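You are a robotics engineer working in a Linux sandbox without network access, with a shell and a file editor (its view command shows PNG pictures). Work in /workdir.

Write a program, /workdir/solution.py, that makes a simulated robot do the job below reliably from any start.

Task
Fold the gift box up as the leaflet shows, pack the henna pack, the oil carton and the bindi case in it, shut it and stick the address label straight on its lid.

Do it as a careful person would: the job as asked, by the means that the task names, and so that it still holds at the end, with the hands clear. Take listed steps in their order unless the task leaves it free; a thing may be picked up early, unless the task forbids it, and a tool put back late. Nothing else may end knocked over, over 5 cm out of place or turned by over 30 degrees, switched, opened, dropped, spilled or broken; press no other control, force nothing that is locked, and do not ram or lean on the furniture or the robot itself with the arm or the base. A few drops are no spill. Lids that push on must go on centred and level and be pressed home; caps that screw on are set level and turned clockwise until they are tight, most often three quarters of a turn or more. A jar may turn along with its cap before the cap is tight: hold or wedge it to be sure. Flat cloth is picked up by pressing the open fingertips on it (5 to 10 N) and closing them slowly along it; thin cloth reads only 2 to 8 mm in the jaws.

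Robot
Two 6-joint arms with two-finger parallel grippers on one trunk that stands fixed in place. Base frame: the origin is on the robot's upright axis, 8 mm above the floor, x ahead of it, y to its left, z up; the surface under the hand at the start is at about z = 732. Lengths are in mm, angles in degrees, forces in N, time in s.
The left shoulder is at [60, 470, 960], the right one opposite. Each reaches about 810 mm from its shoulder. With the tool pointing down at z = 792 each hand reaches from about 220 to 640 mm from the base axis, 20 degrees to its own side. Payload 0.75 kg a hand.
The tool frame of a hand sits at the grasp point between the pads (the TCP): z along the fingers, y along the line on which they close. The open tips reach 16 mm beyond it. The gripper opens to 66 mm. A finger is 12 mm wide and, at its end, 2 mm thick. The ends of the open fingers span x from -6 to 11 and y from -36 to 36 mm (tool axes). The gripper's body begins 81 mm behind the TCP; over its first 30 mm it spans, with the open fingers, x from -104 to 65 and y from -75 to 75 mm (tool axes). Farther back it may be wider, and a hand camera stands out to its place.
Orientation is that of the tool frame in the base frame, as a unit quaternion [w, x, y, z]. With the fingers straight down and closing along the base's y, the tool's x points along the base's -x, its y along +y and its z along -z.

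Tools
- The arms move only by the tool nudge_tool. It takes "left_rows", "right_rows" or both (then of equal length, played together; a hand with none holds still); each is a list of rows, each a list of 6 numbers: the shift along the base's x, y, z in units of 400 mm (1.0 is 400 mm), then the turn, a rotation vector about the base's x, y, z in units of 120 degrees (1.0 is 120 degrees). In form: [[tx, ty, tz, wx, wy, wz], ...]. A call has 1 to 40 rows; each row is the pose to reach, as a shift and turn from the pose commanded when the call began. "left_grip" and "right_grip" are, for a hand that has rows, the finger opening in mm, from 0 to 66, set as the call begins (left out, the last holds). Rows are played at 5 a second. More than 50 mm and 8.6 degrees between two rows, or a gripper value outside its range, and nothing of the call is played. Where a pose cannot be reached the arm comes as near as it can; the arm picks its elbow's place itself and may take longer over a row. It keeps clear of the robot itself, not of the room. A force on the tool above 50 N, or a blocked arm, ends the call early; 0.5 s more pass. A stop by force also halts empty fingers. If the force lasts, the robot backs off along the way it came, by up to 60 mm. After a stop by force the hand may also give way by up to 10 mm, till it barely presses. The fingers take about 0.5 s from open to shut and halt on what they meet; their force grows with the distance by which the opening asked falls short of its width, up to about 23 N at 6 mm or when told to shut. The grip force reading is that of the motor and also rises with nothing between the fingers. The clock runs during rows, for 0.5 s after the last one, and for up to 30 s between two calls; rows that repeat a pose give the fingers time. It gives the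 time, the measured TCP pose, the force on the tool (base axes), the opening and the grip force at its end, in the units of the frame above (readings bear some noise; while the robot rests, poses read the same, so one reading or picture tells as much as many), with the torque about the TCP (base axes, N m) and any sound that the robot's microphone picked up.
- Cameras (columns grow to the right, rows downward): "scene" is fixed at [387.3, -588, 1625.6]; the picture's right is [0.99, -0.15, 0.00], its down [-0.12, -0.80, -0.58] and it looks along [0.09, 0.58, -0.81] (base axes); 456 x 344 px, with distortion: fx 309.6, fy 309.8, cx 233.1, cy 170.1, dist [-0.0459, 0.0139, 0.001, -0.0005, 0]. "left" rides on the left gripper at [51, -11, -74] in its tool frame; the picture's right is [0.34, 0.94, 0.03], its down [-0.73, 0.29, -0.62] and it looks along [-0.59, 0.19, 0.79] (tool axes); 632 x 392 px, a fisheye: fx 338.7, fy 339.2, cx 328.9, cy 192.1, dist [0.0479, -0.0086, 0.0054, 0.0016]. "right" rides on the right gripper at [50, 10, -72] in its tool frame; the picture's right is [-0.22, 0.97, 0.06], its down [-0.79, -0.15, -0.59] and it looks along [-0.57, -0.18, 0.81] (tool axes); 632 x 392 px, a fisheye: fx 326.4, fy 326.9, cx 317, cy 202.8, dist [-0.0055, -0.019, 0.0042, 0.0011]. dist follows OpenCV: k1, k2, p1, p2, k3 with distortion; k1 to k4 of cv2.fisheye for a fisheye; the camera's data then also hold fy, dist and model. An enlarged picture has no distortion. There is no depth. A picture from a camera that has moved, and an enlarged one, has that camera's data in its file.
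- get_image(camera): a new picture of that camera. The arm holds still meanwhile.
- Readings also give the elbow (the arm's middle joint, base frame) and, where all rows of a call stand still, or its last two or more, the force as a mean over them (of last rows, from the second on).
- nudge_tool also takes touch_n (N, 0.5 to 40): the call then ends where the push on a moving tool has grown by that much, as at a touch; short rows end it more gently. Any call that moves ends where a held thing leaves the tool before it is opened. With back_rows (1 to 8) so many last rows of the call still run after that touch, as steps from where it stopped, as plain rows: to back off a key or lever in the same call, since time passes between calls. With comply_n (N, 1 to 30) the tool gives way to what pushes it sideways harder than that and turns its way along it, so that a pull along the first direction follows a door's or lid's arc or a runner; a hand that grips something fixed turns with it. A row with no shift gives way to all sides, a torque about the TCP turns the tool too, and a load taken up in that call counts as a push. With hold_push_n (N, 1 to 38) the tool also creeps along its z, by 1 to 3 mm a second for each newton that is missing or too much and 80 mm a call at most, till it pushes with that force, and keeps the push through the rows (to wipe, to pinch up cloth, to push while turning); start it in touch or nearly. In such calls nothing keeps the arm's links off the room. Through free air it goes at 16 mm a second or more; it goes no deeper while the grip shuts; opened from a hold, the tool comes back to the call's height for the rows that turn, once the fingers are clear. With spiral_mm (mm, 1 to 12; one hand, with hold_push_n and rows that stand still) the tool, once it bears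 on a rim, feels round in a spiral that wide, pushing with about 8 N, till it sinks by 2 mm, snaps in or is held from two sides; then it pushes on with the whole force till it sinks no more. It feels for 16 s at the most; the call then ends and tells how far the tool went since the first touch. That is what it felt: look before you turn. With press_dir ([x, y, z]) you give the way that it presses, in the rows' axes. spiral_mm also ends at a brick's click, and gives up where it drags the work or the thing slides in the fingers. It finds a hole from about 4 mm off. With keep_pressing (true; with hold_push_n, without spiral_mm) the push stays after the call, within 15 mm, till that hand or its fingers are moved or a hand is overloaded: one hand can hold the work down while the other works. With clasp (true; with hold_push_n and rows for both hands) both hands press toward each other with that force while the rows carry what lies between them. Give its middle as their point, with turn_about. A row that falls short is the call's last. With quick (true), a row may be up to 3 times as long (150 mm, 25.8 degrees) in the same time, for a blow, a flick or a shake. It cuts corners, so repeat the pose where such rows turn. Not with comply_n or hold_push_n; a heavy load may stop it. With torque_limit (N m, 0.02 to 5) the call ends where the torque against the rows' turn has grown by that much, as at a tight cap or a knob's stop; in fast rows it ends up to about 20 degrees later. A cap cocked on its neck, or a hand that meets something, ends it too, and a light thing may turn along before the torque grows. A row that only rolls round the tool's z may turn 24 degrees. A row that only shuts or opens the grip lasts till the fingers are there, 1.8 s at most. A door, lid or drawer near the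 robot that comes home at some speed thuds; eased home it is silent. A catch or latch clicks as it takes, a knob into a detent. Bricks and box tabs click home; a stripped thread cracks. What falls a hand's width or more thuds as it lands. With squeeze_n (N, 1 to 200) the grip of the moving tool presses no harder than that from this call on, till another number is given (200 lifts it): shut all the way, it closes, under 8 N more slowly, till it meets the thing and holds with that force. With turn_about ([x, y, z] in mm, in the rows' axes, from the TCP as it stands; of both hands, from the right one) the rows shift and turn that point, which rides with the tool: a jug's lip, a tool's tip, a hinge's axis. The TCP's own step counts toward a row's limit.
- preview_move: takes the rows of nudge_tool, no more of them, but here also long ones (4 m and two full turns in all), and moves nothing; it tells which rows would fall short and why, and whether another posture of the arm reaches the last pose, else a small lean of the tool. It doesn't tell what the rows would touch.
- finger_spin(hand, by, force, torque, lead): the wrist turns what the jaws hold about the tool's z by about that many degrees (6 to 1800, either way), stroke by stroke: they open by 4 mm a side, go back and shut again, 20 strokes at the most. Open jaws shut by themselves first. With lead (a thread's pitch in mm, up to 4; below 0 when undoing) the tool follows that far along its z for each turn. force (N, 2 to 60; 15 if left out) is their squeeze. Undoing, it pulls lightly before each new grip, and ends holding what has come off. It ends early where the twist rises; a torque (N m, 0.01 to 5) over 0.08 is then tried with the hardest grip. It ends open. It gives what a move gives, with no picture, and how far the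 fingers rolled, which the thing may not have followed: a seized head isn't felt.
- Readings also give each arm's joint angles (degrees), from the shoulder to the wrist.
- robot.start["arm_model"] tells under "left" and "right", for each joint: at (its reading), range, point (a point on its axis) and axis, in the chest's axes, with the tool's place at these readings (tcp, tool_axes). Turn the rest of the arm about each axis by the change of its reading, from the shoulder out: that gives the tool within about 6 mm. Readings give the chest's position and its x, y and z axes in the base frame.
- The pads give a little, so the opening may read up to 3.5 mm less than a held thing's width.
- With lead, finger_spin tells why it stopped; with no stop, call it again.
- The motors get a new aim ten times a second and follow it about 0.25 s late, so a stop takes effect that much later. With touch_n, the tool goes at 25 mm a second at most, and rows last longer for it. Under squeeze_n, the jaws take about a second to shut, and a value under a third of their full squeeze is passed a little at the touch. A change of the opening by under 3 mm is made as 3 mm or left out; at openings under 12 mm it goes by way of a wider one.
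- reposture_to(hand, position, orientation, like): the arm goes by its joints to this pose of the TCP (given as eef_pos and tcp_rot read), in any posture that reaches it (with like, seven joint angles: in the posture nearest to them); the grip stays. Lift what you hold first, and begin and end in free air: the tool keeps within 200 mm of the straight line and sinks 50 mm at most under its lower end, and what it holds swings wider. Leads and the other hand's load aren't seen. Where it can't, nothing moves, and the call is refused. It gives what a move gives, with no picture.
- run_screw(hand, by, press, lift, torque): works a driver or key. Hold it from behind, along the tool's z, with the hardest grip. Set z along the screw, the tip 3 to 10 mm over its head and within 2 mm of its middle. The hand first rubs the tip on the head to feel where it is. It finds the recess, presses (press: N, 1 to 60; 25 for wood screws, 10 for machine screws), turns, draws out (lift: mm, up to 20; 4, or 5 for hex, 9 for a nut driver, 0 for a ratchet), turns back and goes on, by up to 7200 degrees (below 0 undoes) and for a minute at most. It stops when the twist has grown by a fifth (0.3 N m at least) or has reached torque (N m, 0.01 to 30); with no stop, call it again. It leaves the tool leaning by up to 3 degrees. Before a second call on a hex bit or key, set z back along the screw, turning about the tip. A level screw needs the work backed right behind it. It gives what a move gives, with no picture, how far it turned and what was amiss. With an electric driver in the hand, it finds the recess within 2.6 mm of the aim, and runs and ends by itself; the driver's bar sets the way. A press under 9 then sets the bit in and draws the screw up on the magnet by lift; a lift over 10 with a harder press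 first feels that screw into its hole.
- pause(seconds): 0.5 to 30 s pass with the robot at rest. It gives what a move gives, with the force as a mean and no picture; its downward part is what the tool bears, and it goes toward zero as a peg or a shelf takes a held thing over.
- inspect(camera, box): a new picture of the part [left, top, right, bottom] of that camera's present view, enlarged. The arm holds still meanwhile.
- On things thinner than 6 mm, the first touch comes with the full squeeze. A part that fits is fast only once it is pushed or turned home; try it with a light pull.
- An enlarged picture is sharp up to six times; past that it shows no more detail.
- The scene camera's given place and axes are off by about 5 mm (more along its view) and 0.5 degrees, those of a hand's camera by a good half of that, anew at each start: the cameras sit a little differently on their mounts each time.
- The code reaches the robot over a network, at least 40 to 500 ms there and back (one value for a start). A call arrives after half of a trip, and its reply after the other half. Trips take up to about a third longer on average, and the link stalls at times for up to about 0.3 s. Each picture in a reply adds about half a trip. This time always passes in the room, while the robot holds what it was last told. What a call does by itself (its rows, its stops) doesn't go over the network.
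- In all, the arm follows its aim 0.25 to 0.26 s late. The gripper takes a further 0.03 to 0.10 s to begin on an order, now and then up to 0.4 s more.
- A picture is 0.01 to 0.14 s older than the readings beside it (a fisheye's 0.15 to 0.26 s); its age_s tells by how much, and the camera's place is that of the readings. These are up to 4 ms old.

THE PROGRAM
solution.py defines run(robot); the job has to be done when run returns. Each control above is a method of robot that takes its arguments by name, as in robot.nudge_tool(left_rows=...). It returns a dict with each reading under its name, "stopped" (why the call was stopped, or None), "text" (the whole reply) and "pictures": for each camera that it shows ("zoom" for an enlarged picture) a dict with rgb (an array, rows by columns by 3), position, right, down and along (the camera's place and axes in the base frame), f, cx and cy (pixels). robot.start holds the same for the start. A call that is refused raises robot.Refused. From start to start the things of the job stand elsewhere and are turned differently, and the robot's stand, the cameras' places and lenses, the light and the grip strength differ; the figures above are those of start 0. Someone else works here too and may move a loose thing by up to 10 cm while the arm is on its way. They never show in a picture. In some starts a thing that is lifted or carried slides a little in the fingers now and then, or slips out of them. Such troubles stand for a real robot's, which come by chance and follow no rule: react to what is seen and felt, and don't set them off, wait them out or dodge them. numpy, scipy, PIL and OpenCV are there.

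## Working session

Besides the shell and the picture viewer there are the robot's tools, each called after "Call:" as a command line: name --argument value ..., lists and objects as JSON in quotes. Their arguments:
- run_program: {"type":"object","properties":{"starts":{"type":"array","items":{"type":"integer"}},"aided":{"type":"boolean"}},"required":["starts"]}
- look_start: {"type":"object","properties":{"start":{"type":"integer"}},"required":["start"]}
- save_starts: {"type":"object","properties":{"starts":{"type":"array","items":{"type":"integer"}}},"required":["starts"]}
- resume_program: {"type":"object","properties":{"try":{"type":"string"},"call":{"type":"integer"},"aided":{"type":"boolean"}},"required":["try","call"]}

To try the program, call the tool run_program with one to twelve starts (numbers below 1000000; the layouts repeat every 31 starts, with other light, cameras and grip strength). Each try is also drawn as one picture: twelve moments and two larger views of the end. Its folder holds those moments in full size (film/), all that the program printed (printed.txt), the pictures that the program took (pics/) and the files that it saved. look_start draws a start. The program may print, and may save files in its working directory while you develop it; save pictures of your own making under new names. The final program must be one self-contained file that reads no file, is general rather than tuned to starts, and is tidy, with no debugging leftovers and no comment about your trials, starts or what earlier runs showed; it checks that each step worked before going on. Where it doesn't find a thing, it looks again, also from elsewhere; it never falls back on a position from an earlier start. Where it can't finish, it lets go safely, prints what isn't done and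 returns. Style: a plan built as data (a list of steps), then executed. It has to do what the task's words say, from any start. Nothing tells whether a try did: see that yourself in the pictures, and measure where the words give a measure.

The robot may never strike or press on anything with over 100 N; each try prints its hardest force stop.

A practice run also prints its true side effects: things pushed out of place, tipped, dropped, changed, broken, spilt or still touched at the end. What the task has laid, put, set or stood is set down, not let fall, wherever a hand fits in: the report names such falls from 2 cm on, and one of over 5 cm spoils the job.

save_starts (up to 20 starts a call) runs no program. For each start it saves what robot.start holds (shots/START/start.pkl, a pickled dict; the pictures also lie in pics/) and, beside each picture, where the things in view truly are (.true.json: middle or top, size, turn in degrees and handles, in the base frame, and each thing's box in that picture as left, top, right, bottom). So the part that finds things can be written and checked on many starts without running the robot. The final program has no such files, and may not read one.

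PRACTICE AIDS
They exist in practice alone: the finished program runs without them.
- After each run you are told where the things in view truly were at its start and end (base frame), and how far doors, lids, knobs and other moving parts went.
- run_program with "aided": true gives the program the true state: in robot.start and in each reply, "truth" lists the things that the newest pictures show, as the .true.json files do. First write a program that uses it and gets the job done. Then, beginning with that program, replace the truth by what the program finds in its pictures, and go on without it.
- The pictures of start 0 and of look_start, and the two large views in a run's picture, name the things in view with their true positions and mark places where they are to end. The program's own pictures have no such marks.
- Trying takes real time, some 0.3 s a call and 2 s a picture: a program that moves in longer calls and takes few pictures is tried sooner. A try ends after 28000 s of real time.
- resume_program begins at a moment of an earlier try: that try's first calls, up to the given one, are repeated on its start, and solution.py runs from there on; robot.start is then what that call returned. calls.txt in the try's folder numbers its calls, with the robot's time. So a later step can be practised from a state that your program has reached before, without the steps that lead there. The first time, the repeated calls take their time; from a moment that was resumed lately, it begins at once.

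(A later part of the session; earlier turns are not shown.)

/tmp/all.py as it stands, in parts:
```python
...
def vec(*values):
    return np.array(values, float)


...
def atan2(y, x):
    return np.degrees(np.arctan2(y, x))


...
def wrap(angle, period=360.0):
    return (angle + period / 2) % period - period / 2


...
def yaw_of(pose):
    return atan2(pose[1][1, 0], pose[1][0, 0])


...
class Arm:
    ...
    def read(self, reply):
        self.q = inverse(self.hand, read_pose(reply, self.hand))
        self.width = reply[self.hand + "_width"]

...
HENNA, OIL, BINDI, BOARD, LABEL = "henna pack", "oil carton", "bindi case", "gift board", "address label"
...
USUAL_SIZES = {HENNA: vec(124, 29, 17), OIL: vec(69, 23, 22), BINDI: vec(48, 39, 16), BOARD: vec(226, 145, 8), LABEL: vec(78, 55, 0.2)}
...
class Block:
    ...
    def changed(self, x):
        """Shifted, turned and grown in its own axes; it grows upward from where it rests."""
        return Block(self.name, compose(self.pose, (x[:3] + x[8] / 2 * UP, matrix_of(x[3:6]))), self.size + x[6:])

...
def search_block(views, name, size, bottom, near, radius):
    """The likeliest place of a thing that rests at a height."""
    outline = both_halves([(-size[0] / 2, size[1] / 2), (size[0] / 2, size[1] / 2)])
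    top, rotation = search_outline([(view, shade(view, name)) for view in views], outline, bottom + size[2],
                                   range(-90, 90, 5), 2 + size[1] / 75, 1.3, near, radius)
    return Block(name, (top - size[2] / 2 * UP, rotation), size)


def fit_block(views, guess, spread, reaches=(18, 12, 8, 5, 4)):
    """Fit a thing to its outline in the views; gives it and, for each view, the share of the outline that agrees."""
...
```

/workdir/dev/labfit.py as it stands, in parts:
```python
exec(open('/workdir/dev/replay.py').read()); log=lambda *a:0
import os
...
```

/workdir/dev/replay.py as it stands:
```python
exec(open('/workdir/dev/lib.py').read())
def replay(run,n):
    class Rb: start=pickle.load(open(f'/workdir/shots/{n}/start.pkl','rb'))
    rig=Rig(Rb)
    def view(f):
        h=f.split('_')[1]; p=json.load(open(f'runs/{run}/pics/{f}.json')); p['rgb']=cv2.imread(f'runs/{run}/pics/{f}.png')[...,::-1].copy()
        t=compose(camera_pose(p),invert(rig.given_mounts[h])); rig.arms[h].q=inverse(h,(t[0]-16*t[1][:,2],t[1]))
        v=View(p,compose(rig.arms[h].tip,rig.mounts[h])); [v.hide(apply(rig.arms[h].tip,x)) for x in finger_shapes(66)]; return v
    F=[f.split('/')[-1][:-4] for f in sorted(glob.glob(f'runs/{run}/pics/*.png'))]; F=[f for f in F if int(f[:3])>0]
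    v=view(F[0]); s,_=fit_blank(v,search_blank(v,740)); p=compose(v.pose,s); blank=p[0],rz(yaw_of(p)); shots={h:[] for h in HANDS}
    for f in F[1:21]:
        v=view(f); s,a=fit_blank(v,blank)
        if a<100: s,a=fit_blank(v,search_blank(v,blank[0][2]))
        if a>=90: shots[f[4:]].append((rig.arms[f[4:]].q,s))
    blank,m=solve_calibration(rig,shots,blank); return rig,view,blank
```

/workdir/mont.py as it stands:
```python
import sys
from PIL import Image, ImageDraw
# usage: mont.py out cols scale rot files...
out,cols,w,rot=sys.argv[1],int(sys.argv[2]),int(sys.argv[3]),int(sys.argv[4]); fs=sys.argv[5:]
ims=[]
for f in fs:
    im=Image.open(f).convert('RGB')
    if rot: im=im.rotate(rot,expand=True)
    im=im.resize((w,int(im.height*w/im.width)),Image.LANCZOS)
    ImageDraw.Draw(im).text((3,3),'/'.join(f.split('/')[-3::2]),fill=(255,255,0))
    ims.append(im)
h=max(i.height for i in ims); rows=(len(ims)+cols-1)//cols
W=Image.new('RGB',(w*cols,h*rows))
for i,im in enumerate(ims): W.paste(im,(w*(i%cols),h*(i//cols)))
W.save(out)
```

```bash
cd /workdir && python3 mont.py /tmp/m.png 3 520 0 runs/100_start20/pics/{517,520,523,526,530,533,556,560,563}_left.png && cat > /tmp/r.py <<'E'
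exec(open('/workdir/dev/replay.py').read())
rig,view,blank=replay('100_start20',20)
for f in ('517','520','523','526','530','533','556','560','563','587','591','594','597','600','603'):
    try: v=view(f+'_left')
    except Exception as e: print(f,e); continue
    t=rig.arms['left'].tip; print(f,t[0].round(),'yaw of closing axis %.0f'%atan2(t[1][1,1],t[1][0,1]),t[1][:,2].round(2),rig.arms['left'].q.round())
E
python3 /tmp/r.py; ls runs/100_start20; ls runs/100_start20/film
```

```text
517 [511. 258. 914.] yaw of closing axis -41 [ 0.4   0.37 -0.84] [ 38.  26.  85. -33.  69. -79.]
520 [571. 369. 875.] yaw of closing axis -44 [ 0.12 -0.34 -0.93] [   2.   31.   80.   24.   63. -143.]
523 [455. 330. 877.] yaw of closing axis 37 [ 0.24 -0.11 -0.97] [ 18.  10. 112.   4.  44. -38.]
526 [545. 237. 868.] yaw of closing axis -47 [ 0.35  0.11 -0.93] [ 31.  32.  81. -18.  56. -95.]
530 [486. 203. 849.] yaw of closing axis 111 [ 0.23 -0.12 -0.96] [32. 26. 93.  1. 47. 55.]
533 [547. 209. 796.] yaw of closing axis 28 [-0.06  0.12 -0.99] [ 29.  57.  45.  -2.  86. -33.]
556 [539. 234. 867.] yaw of closing axis -48 [ 0.34  0.11 -0.93] [ 32.  31.  82. -17.  56. -95.]
560 [482. 199. 850.] yaw of closing axis 111 [ 0.23 -0.12 -0.97] [32. 26. 94.  1. 47. 55.]
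563 [569. 216. 794.] yaw of closing axis -63 [ 0.13  0.06 -0.99] [  28.   50.   59.   -5.   67. -123.]
587 [510. 257. 913.] yaw of closing axis -41 [ 0.41  0.37 -0.84] [ 38.  26.  85. -34.  68. -78.]
591 [571. 369. 874.] yaw of closing axis -44 [ 0.13 -0.33 -0.93] [   2.   31.   81.   24.   62. -143.]
594 [455. 329. 877.] yaw of closing axis 37 [ 0.24 -0.1  -0.97] [ 18.  10. 112.   4.  44. -37.]
597 [570. 247. 867.] yaw of closing axis -45 [ 0.34  0.13 -0.93] [ 29.  35.  75. -17.  58. -96.]
600 [513. 210. 849.] yaw of closing axis 113 [ 0.24 -0.12 -0.96] [29. 29. 88.  1. 49. 54.]
603 [565. 213. 795.] yaw of closing axis -152 [ 0.07 -0.12 -0.99] [ 24.  48.  63.   8.  63. 139.]
calls.txt
film
film.png
pics
printed.txt
solution.py
00_0s.png
01_39s.png
02_81s.png
03_127s.png
04_183s.png
05_265s.png
06_417s.png
07_590s.png
08_772s.png
09_904s.png
10_1060s.png
11_1237s.png
```

View /tmp/m.png

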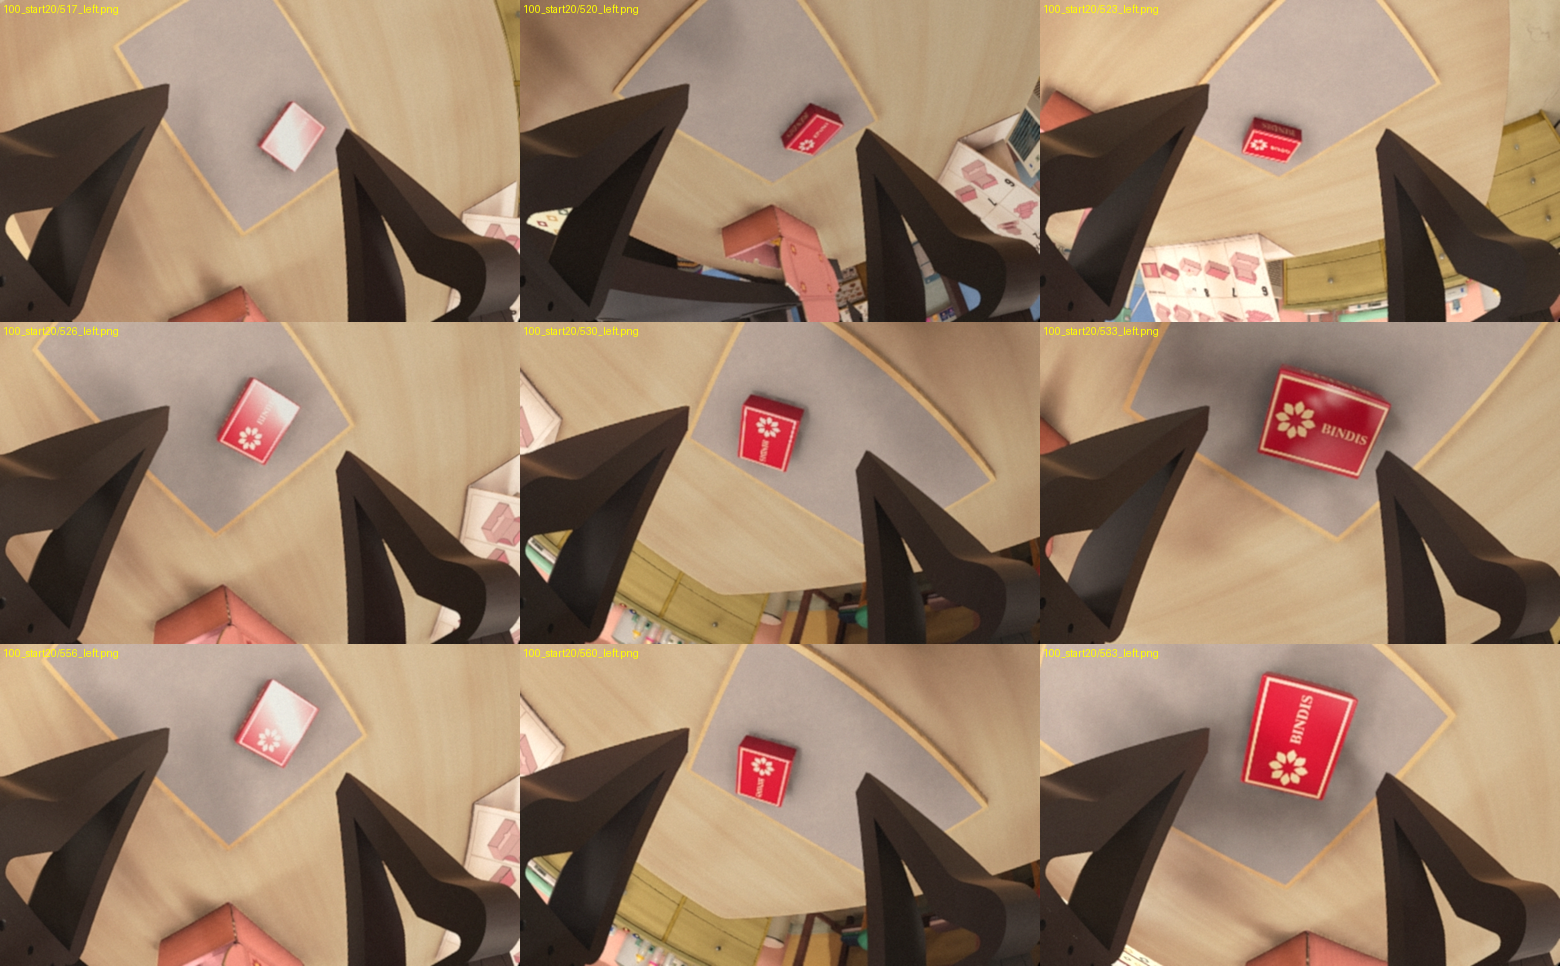

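```bash
cd /workdir && cat > /tmp/r.py <<'E'
exec(open('/workdir/dev/replay.py').read())
rig,view,blank=replay('100_start20',20)
T=blank[0][2]; size=USUAL_SIZES[BINDI]; spread=(6, 6, 0.01, 0.01, 0.01, 8, *(size * (0.05, 0.04, 0.02)))
for fs in (('526','530'),('556','560'),('597','600'),('526','530','523'),('597','600','594'),('517','520'),('587','591')):
    vs=[view(f+'_left') for f in fs]
    for dz in (0,-1.5,1.5):
        g=search_block(vs,BINDI,size,T+8+dz,vec(560,215,0),110); out=[]
        for turn in (0,90):
            b,s=fit_block(vs,g.changed(vec(0,0,0,0,0,turn,0,0,0)),spread); out.append('%s yaw %.0f %s %s'%(b.pose[0][:2].round(),wrap(yaw_of(b.pose),180),b.size.round(),s.round(2)))
        print(fs,dz,' | '.join(out))
E
python3 /tmp/r.py; grep -h "  match" runs/09[0-9]*/log.txt runs/101*/log.txt | python3 -c "
import sys,re,collections,numpy as np
d=collections.defaultdict(list)
for l in sys.stdin:
    m=re.match(r'\s*match (\D+?) \[([^\]]*)\]',l)
    if m: d[m[1]].append(max(map(float,m[2].replace(',',' ').split())))
for k,v in d.items(): print(k,len(v),np.percentile(v,[0,5,10,25,50,75,100]).round(2))
"; sed -n '/^def search_outline/,/^def search_blank/p' src/30_vision.py
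```

```text
('526', '530') 0 [559. 214.] yaw 27 [51. 41. 16.] [0.63 1.  ] | [559. 215.] yaw -63 [42. 51. 16.] [0.61 1.  ]
('526', '530') -1.5 [547. 209.] yaw -63 [43. 23. 16.] [0.76 0.68] | [560. 214.] yaw 27 [51. 41. 16.] [0.56 0.98]
('526', '530') 1.5 [558. 214.] yaw 26 [50. 41. 16.] [0.61 1.  ] | [558. 214.] yaw -64 [41. 50. 16.] [0.63 1.  ]
('556', '560') 0 [571. 216.] yaw 27 [52. 41. 16.] [0.56 1.  ] | [571. 216.] yaw -63 [41. 52. 16.] [0.57 1.  ]
('556', '560') -1.5 [572. 216.] yaw 27 [54. 41. 16.] [0.54 0.71] | [572. 216.] yaw -63 [41. 54. 16.] [0.54 0.71]
('556', '560') 1.5 [570. 216.] yaw 27 [50. 41. 16.] [0.56 1.  ] | [570. 216.] yaw -63 [41. 50. 16.] [0.57 1.  ]
('597', '600') 0 [565. 213.] yaw -62 [42. 34. 16.] [0.77 0.73] | [573. 217.] yaw 28 [51. 42. 16.] [0.67 1.  ]
('597', '600') -1.5 [566. 213.] yaw -63 [43. 33. 16.] [0.77 0.73] | [574. 217.] yaw 28 [52. 42. 16.] [0.59 1.  ]
('597', '600') 1.5 [572. 216.] yaw 28 [50. 41. 16.] [0.67 1.  ] | [572. 216.] yaw -62 [42. 50. 16.] [0.63 1.  ]
('526', '530', '523') 0 [559. 214.] yaw 27 [51. 41. 16.] [0.63 1.   1.  ] | [559. 214.] yaw -63 [41. 51. 16.] [0.65 1.   1.  ]
('526', '530', '523') -1.5 [560. 214.] yaw 27 [51. 41. 16.] [0.54 0.85 1.  ] | [560. 214.] yaw -63 [41. 51. 16.] [0.54 0.96 1.  ]
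('526', '530', '523') 1.5 [558. 215.] yaw 27 [50. 41. 16.] [0.63 1.   1.  ] | [558. 215.] yaw -63 [41. 50. 16.] [0.6 1.  1. ]
('597', '600', '594') 0 [573. 217.] yaw 28 [51. 42. 16.] [0.65 1.   1.  ] | [573. 217.] yaw -62 [42. 51. 16.] [0.63 1.   1.  ]
('597', '600', '594') -1.5 [574. 216.] yaw 28 [52. 41. 16.] [0.67 0.88 1.  ] | [574. 216.] yaw -62 [41. 52. 16.] [0.67 0.98 0.97]
('597', '600', '594') 1.5 [572. 216.] yaw 28 [50. 42. 16.] [0.63 1.   0.94] | [572. 216.] yaw -62 [42. 50. 16.] [0.6  1.   0.94]
('517', '520') 0 [558. 213.] yaw -63 [44. 50. 16.] [0.31 0.72] | [558. 213.] yaw 27 [50. 43. 16.] [0.31 0.72]
('517', '520') -1.5 [558. 212.] yaw -64 [46. 50. 16.] [0.3  0.73] | [558. 212.] yaw 26 [50. 45. 16.] [0.31 0.73]
('517', '520') 1.5 [559. 215.] yaw -63 [42. 50. 16.] [0.31 1.  ] | [559. 215.] yaw 26 [50. 42. 16.] [0.29 1.  ]
('587', '591') 0 [572. 216.] yaw -62 [41. 51. 16.] [0.54 0.75] | [571. 217.] yaw 28 [50. 41. 16.] [0.5  0.88]
('587', '591') -1.5 [571. 215.] yaw -62 [43. 51. 16.] [0.45 0.72] | [571. 216.] yaw 28 [50. 41. 16.] [0.51 0.72]
('587', '591') 1.5 [572. 217.] yaw -63 [40. 50. 16.] [0.57 1.  ] | [572. 218.] yaw 27 [50. 40. 16.] [0.55 1.  ]
gift board 28 [0.57 0.59 0.64 0.69 0.72 0.76 0.92]
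address label 50 [0.79 0.93 0.97 0.97 0.99 0.99 1.  ]
henna pack 24 [0.66 0.71 0.72 0.78 0.85 0.92 1.  ]
oil carton 26 [0.39 0.54 0.72 0.83 0.92 0.99 1.  ]
bindi case 25 [0.7  0.71 0.74 0.86 0.91 0.99 1.  ]
def search_outline(shades, outline, height, yaws, cell, blur, near=(400, 0), radius=650):
    """Rough pose of a level outline inside which images are higher than around it; `shades` holds (view, image)."""
    points, normals = edge_points(outline, cell)
    half = int(np.linalg.norm(points, axis=1).max() / cell) + 2
    offsets = cell * np.arange(-(radius // cell) - half, radius // cell + half + 1)
    ground = np.stack(np.meshgrid(near[0] + offsets, near[1] + offsets, height, indexing="ij"), -1)[:, :, 0]
    total, found = 0, []
    for view, image in shades:
        seen = sample(image, view.project(ground))
        slopes = np.nan_to_num(np.dstack([ndi.gaussian_filter(seen, 0.7, order, truncate=2) for order in ((1, 0), (0, 1))]))
        total = total + slopes / (np.linalg.norm(slopes, axis=-1, keepdims=True) + 0.02)
    total = cv2.GaussianBlur(total.astype(np.float32), (0, 0), blur)
    for yaw in yaws:
        template = np.zeros((2 * half + 1, 2 * half + 1, 2), np.float32)
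        cells = np.round((points @ rz(yaw).T)[:, :2] / cell).astype(int) + half
        np.add.at(template, tuple(cells.T), -(normals @ rz(yaw).T)[:, :2])
        _, score, _, (j, i) = cv2.minMaxLoc(cv2.matchTemplate(total, template, cv2.TM_CCORR))
        found.append((score, i + half, j + half, yaw))
    _, i, j, yaw = max(found)
    return ground[i, j], rz(yaw)


# ---------------------------------------------------------------- the flat blank

CARD = 3.0
HALF_OUTLINE = [
    (-93.8, 0), (-94.6, 3.8), (-96.7, 7.1), (-100, 9.2), (-103.7, 10), (-103.7, 85), (-101.6, 85), (-100, 106.7),
    (-85.9, 131.4), (-58.3, 131.4), (-54.3, 127.4), (-52.3, 127.4), (-52.3, 141.4), (-48.4, 141.4), (-45.4, 197.5),
    (-8, 197.5), (-7, 200.2), (7, 200.2), (8, 197.5), (45.4, 197.5), (48.4, 141.4), (52.3, 141.4), (52.3, 127.4),
    (54.3, 127.4), (58.3, 131.4), (85.9, 131.4), (100, 106.7), (101.6, 85), (103.5, 85), (103.5, 77), (105.8, 77),
    (108.8, 88.5), (118, 100), (133, 111.8), (148.5, 120), (181.5, 120), (196.1, 77), (203, 77), (203, 72), (229, 72),
    (236.5, 70), (242.8, 65.3), (247.2, 59), (249.2, 51.7), (249.2, 0)]
OUTLINE = np.array(HALF_OUTLINE + [(x, -y) for x, y in HALF_OUTLINE[-2:0:-1]])


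def search_blank(view, height):
```

```bash
cd /workdir && tail -14 runs/100_start20/calls.txt; cat > solution.py <<'E'
def run(robot):
    print(robot.start["text"][:1500])
E
```

```text
549 1217.7 s nudge_tool
550 1219.0 s nudge_tool
551 1220.2 s nudge_tool
552 1221.9 s nudge_tool
553 1223.1 s nudge_tool
554 1224.3 s nudge_tool
555 1226.0 s nudge_tool
556 1227.8 s nudge_tool
557 1229.0 s nudge_tool
558 1231.4 s nudge_tool
559 1232.7 s nudge_tool
560 1233.9 s nudge_tool
561 1235.6 s nudge_tool
562 1236.8 s nudge_tool
```

```bash
cd /workdir; cat dev/hooks.py | head -120; python3 - <<'E'
import json,glob
for n in range(31):
    T={}
    for f in glob.glob(f'/workdir/shots/{n}/pics/*.true.json'):
        d=json.load(open(f))
        for t in (d if isinstance(d,list) else d.get('things',[])): T[t['name']]=t
    l=T.get('address label'); fd=[t for k,t in T.items() if 'feeder' in k]
    b=T.get('gift box')
    print(n,b and (b.get('centre') or b.get('middle')),b and b.get('yaw'),'|',l and (l.get('centre'),l.get('yaw')),fd and (fd[0].get('centre'),fd[0].get('size')))
E
```

```text
# ======== DEV HOOKS
import pickle, base64, zlib, traceback, time
np.set_printoptions(suppress=True, precision=2, linewidth=220)
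class Dev:
    states={}; calls=0; rec=[]; truth={}; views=[]; rig=None; job=None; npic=0; t0=time.process_time(); quiet=False; fresh=set()
def log(*a):
    with open('log.txt','a') as f: print(*a,file=f)
class Spy:
    def __init__(s,robot): s.r=robot; s.start=robot.start; s.Refused=robot.Refused; s.note(robot.start)
    def note(s,o):
        Dev.fresh={t['name'] for t in o.get('truth') or []}
        for t in o.get('truth') or []: Dev.truth[t['name']]=t
    def __getattr__(s,n):
        def f(**kw):
            o=getattr(s.r,n)(**kw); Dev.calls+=1; s.note(o)
            return o
        return f
SHORT={'front wall':'F','back wall':'B','lid':'lid','tuck flap':'flap'}
for _h in HANDS:
    for _k,_v in {'front ear':'fe','back ear':'be','outer wall':'o','wall top':'t','inner wall':'i','lid wing':'w'}.items(): SHORT[_h+' '+_k]=_h[0].upper()+_v
def tstate():
    T=Dev.truth
    if 'gift box' not in T: return ''
    b=T['gift box']
    return 'box%s y%.0f t%s '%([int(v) for v in b['centre']],b['yaw']+90,b.get('tilt'))+' '.join('%s=%.0f%s'%(v,T['gift box '+k]['now'],'' if 'gift box '+k in Dev.fresh else '?') for k,v in SHORT.items() if 'gift box '+k in T and abs(T['gift box '+k]['now'])>=1)
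def tchange():
    s=tstate().replace(', ',',').replace('?','').split(); old=getattr(Dev,'last',[]); Dev.last=s
    return ' '.join(x for x in s if x not in old)
_play=Rig.play
def play(self,call):
    try: return _play(self,call)
    finally:
        o=self.reply; s='#%d'%Dev.calls
        Dev.rec.append(dict(call=Dev.calls,o={k:v for k,v in o.items() if k!='pictures'},arms={h:dict(q=a.q,aim=a.aim,cmd=a.command,heading=a.heading,sag=a.sag,friction=a.friction,tip=a.tip,goal=a.goal) for h,a in self.arms.items()},hands=[h for h in HANDS if h+'_rows' in call],box=getattr(Dev.job,'box',None)))
        Dev.states[str(Dev.calls)]=freeze()
        box=getattr(Dev.job,'box',None)
        for h in HANDS:
            if h+'_rows' in call:
                a=self.arms[h]; fr=invert(box) if box is not None else (np.zeros(3),np.eye(3))
                g=apply(fr,a.goal[0]); s+=' %s %s e%s F%s w%.0f'%(h[0].upper(),g.round(0),(apply(fr,a.tip[0])-g).round(1),(fr[1]@o[h+'_contact_force']).round(0),a.width)
        _L,_R=self.arms['left'],self.arms['right']; _g=hand_gap(_L.tip,_L.width,_R.tip,_R.width)
        if _g[0]<8: s+=' GAP %.0f %s'%_g
        notes=[l for l in o['text'].split('\n') if not l.startswith(('clock','left_','right_','chest','left joints','right joints'))]
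        import re
        if not Dev.quiet or notes: log(re.sub(r' +',' ',s).replace('. ',' ').replace('.]',']').replace('[ ','['),'|',tchange(),[n[:70] for n in notes] or '')
Rig.play=play
_look=Rig.look
def look(self,c,*a,**k):
    v=_look(self,c,*a,**k)
    Dev.views.append(dict(cam=c,call=Dev.calls,lens=v.lens,png=cv2.imencode('.png',v.rgb)[1],pose=v.pose,truth=dict(Dev.truth),fresh=set(Dev.fresh),tips={h:self.arms[h].tip for h in HANDS},widths={h:self.arms[h].width for h in HANDS},box=getattr(Dev.job,'box',None),angles=dict(getattr(Dev.job,'angles',{}))))
    return v
Rig.look=look
def snap(name,centre=(40,0,30),w=170,cams=('scene',)):
    rig=Dev.rig
    for cam in cams:
        if cam=='scene':
            v=View(Dev.scene,camera_pose(Dev.scene)); c=apply(Dev.job.box,centre); u=v.project(c); r=w*v.lens['f']/np.linalg.norm(c-v.pose[0])
            bx=np.clip(np.r_[u-[r,.75*r],u+[r,.75*r]],0,[455,343,455,343])
            rgb=rig.robot.inspect(camera='scene',box=[int(x) for x in bx])['pictures']['zoom']['rgb']
        else: rgb=rig.look(cam).rgb[::-1,::-1]
        Dev.npic+=1; cv2.imwrite('s%02d_%s_%s.png'%(Dev.npic,name,cam[0]),np.asarray(rgb,np.uint8)[...,::-1])
    log('  snap',Dev.npic,name,tstate())
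def freeze():
    rig=Dev.rig
    return pickle.dumps(dict(rig={k:({a:b for a,b in v.items() if a not in('pictures','truth')} if k=='reply' else v) for k,v in rig.__dict__.items() if k not in('arms','robot')},arms={h:a.__dict__ for h,a in rig.arms.items()},job={k:({n:(b.name,b.pose,b.size) for n,b in v.items()} if k=='things' else v) for k,v in Dev.job.__dict__.items() if k not in('rig','arms','views')},calls=Dev.calls,truth=Dev.truth,scene=Dev.scene))
def checkpoint(name):
    Dev.states[name]=freeze()
    log('== checkpoint',name,'call',Dev.calls,'t %.0f cpu %.0f'%(Dev.rig.reply['clock'],time.process_time()-Dev.t0),tstate())
def run(robot):
    spy=Spy(robot)
    if STATE:
        st=min((pickle.loads(zlib.decompress(base64.b64decode(x))) for x in STATE),key=lambda st:sum(np.linalg.norm(vec(*st['rig']['reply'][h+'_eef_pos'])-robot.start[h+'_eef_pos']) for h in HANDS))
        rig=Rig.__new__(Rig); rig.__dict__.update(st['rig']); rig.robot=spy; rig.arms={}
        for h in HANDS: rig.arms[h]=Arm.__new__(Arm); rig.arms[h].__dict__.update(st['arms'][h])
        job=Job(rig); job.__dict__.update(st['job']); job.things={n:Block(*b) for n,b in job.things.items()}; Dev.calls=st['calls']; Dev.truth=dict(st['truth'],**Dev.truth); Dev.scene=st['scene']
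    else:
        rig=Rig(spy); job=Job(rig); Dev.scene=dict(robot.start['pictures']['scene'],rgb=np.zeros((1,1,3)))
    Dev.rig,Dev.job=rig,job
    try: experiment(job)
    except Exception: log(traceback.format_exc()); print(traceback.format_exc()[-50:])
    pickle.dump(Dev.views,open('views.pkl','wb'))
    pickle.dump(Dev.states,open('states.pkl','wb'))
    pickle.dump(Dev.rec,open('rec.pkl','wb'))
    log('END',tstate())
def draw(*a,**k): pass

def relocate(job):
    job.box,job.angles=true_box(Dev.truth,Dev.fresh,job.box[0][2]); log('  relocate',job.box[0],'%.1f'%yaw_of(job.box))
0 [367.0, 45.0, 734.0] -72.0 | ([425.0, -357.0, 808.0], -62.0) []
1 [384.0, 35.0, 745.0] -93.0 | ([411.0, -401.0, 818.0], -70.0) []
2 [312.0, -44.0, 734.0] -92.0 | ([319.0, -390.0, 808.0], -98.0) []
3 [294.0, -52.0, 746.0] -97.0 | ([296.0, -378.0, 820.0], -118.0) []
4 [319.0, -152.0, 733.0] -83.0 | ([396.0, -400.0, 806.0], -120.0) []
5 [305.0, -57.0, 740.0] -98.0 | ([322.0, -452.0, 813.0], -86.0) []
6 [293.0, -26.0, 736.0] -83.0 | ([292.0, -371.0, 810.0], -116.0) []
7 [372.0, -31.0, 738.0] -73.0 | ([297.0, -369.0, 811.0], -123.0) []
8 [335.0, 2.0, 751.0] -88.0 | ([341.0, -351.0, 825.0], -93.0) []
9 [356.0, 79.0, 750.0] -119.0 | ([417.0, -300.0, 824.0], -65.0) []
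10 [300.0, -40.0, 746.0] -97.0 | ([340.0, -368.0, 820.0], -106.0) []
11 [373.0, 26.0, 741.0] -101.0 | ([471.0, -363.0, 815.0], -122.0) []
12 [324.0, -16.0, 744.0] -91.0 | ([367.0, -391.0, 818.0], -120.0) []
13 [376.0, -114.0, 750.0] -100.0 | ([387.0, -433.0, 823.0], -126.0) []
14 [341.0, -29.0, 750.0] -71.0 | ([436.0, -293.0, 824.0], -54.0) []
15 [342.0, -157.0, 739.0] -71.0 | ([273.0, -430.0, 813.0], -88.0) []
16 [318.0, -61.0, 746.0] -90.0 | ([292.0, -421.0, 819.0], -111.0) []
17 [400.0, 96.0, 744.0] -63.0 | ([522.0, -246.0, 818.0], -62.0) []
18 [299.0, 14.0, 740.0] -89.0 | ([413.0, -299.0, 814.0], -68.0) []
19 [324.0, -14.0, 744.0] -90.0 | ([443.0, -379.0, 818.0], -67.0) []
20 [283.0, -69.0, 744.0] -95.0 | ([262.0, -412.0, 817.0], -79.0) []
21 [277.0, -88.0, 736.0] -84.0 | ([264.0, -469.0, 810.0], -81.0) []
22 [338.0, -18.0, 745.0] -87.0 | ([366.0, -395.0, 819.0], -92.0) []
23 [299.0, 25.0, 747.0] -91.0 | ([371.0, -414.0, 820.0], -90.0) []
24 [281.0, 26.0, 737.0] -84.0 | ([242.0, -374.0, 811.0], -79.0) []
25 [395.0, 28.0, 737.0] -70.0 | ([478.0, -308.0, 811.0], -66.0) []
26 [333.0, -7.0, 744.0] -83.0 | ([377.0, -329.0, 818.0], -110.0) []
27 [228.0, -45.0, 740.0] -94.0 | ([233.0, -447.0, 814.0], -121.0) []
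28 [379.0, -63.0, 735.0] -45.0 | ([424.0, -343.0, 809.0], -92.0) []
29 [298.0, 33.0, 742.0] -35.0 | ([407.0, -298.0, 815.0], -51.0) []
30 [366.0, -70.0, 751.0] -100.0 | ([446.0, -357.0, 824.0], -70.0) []
```

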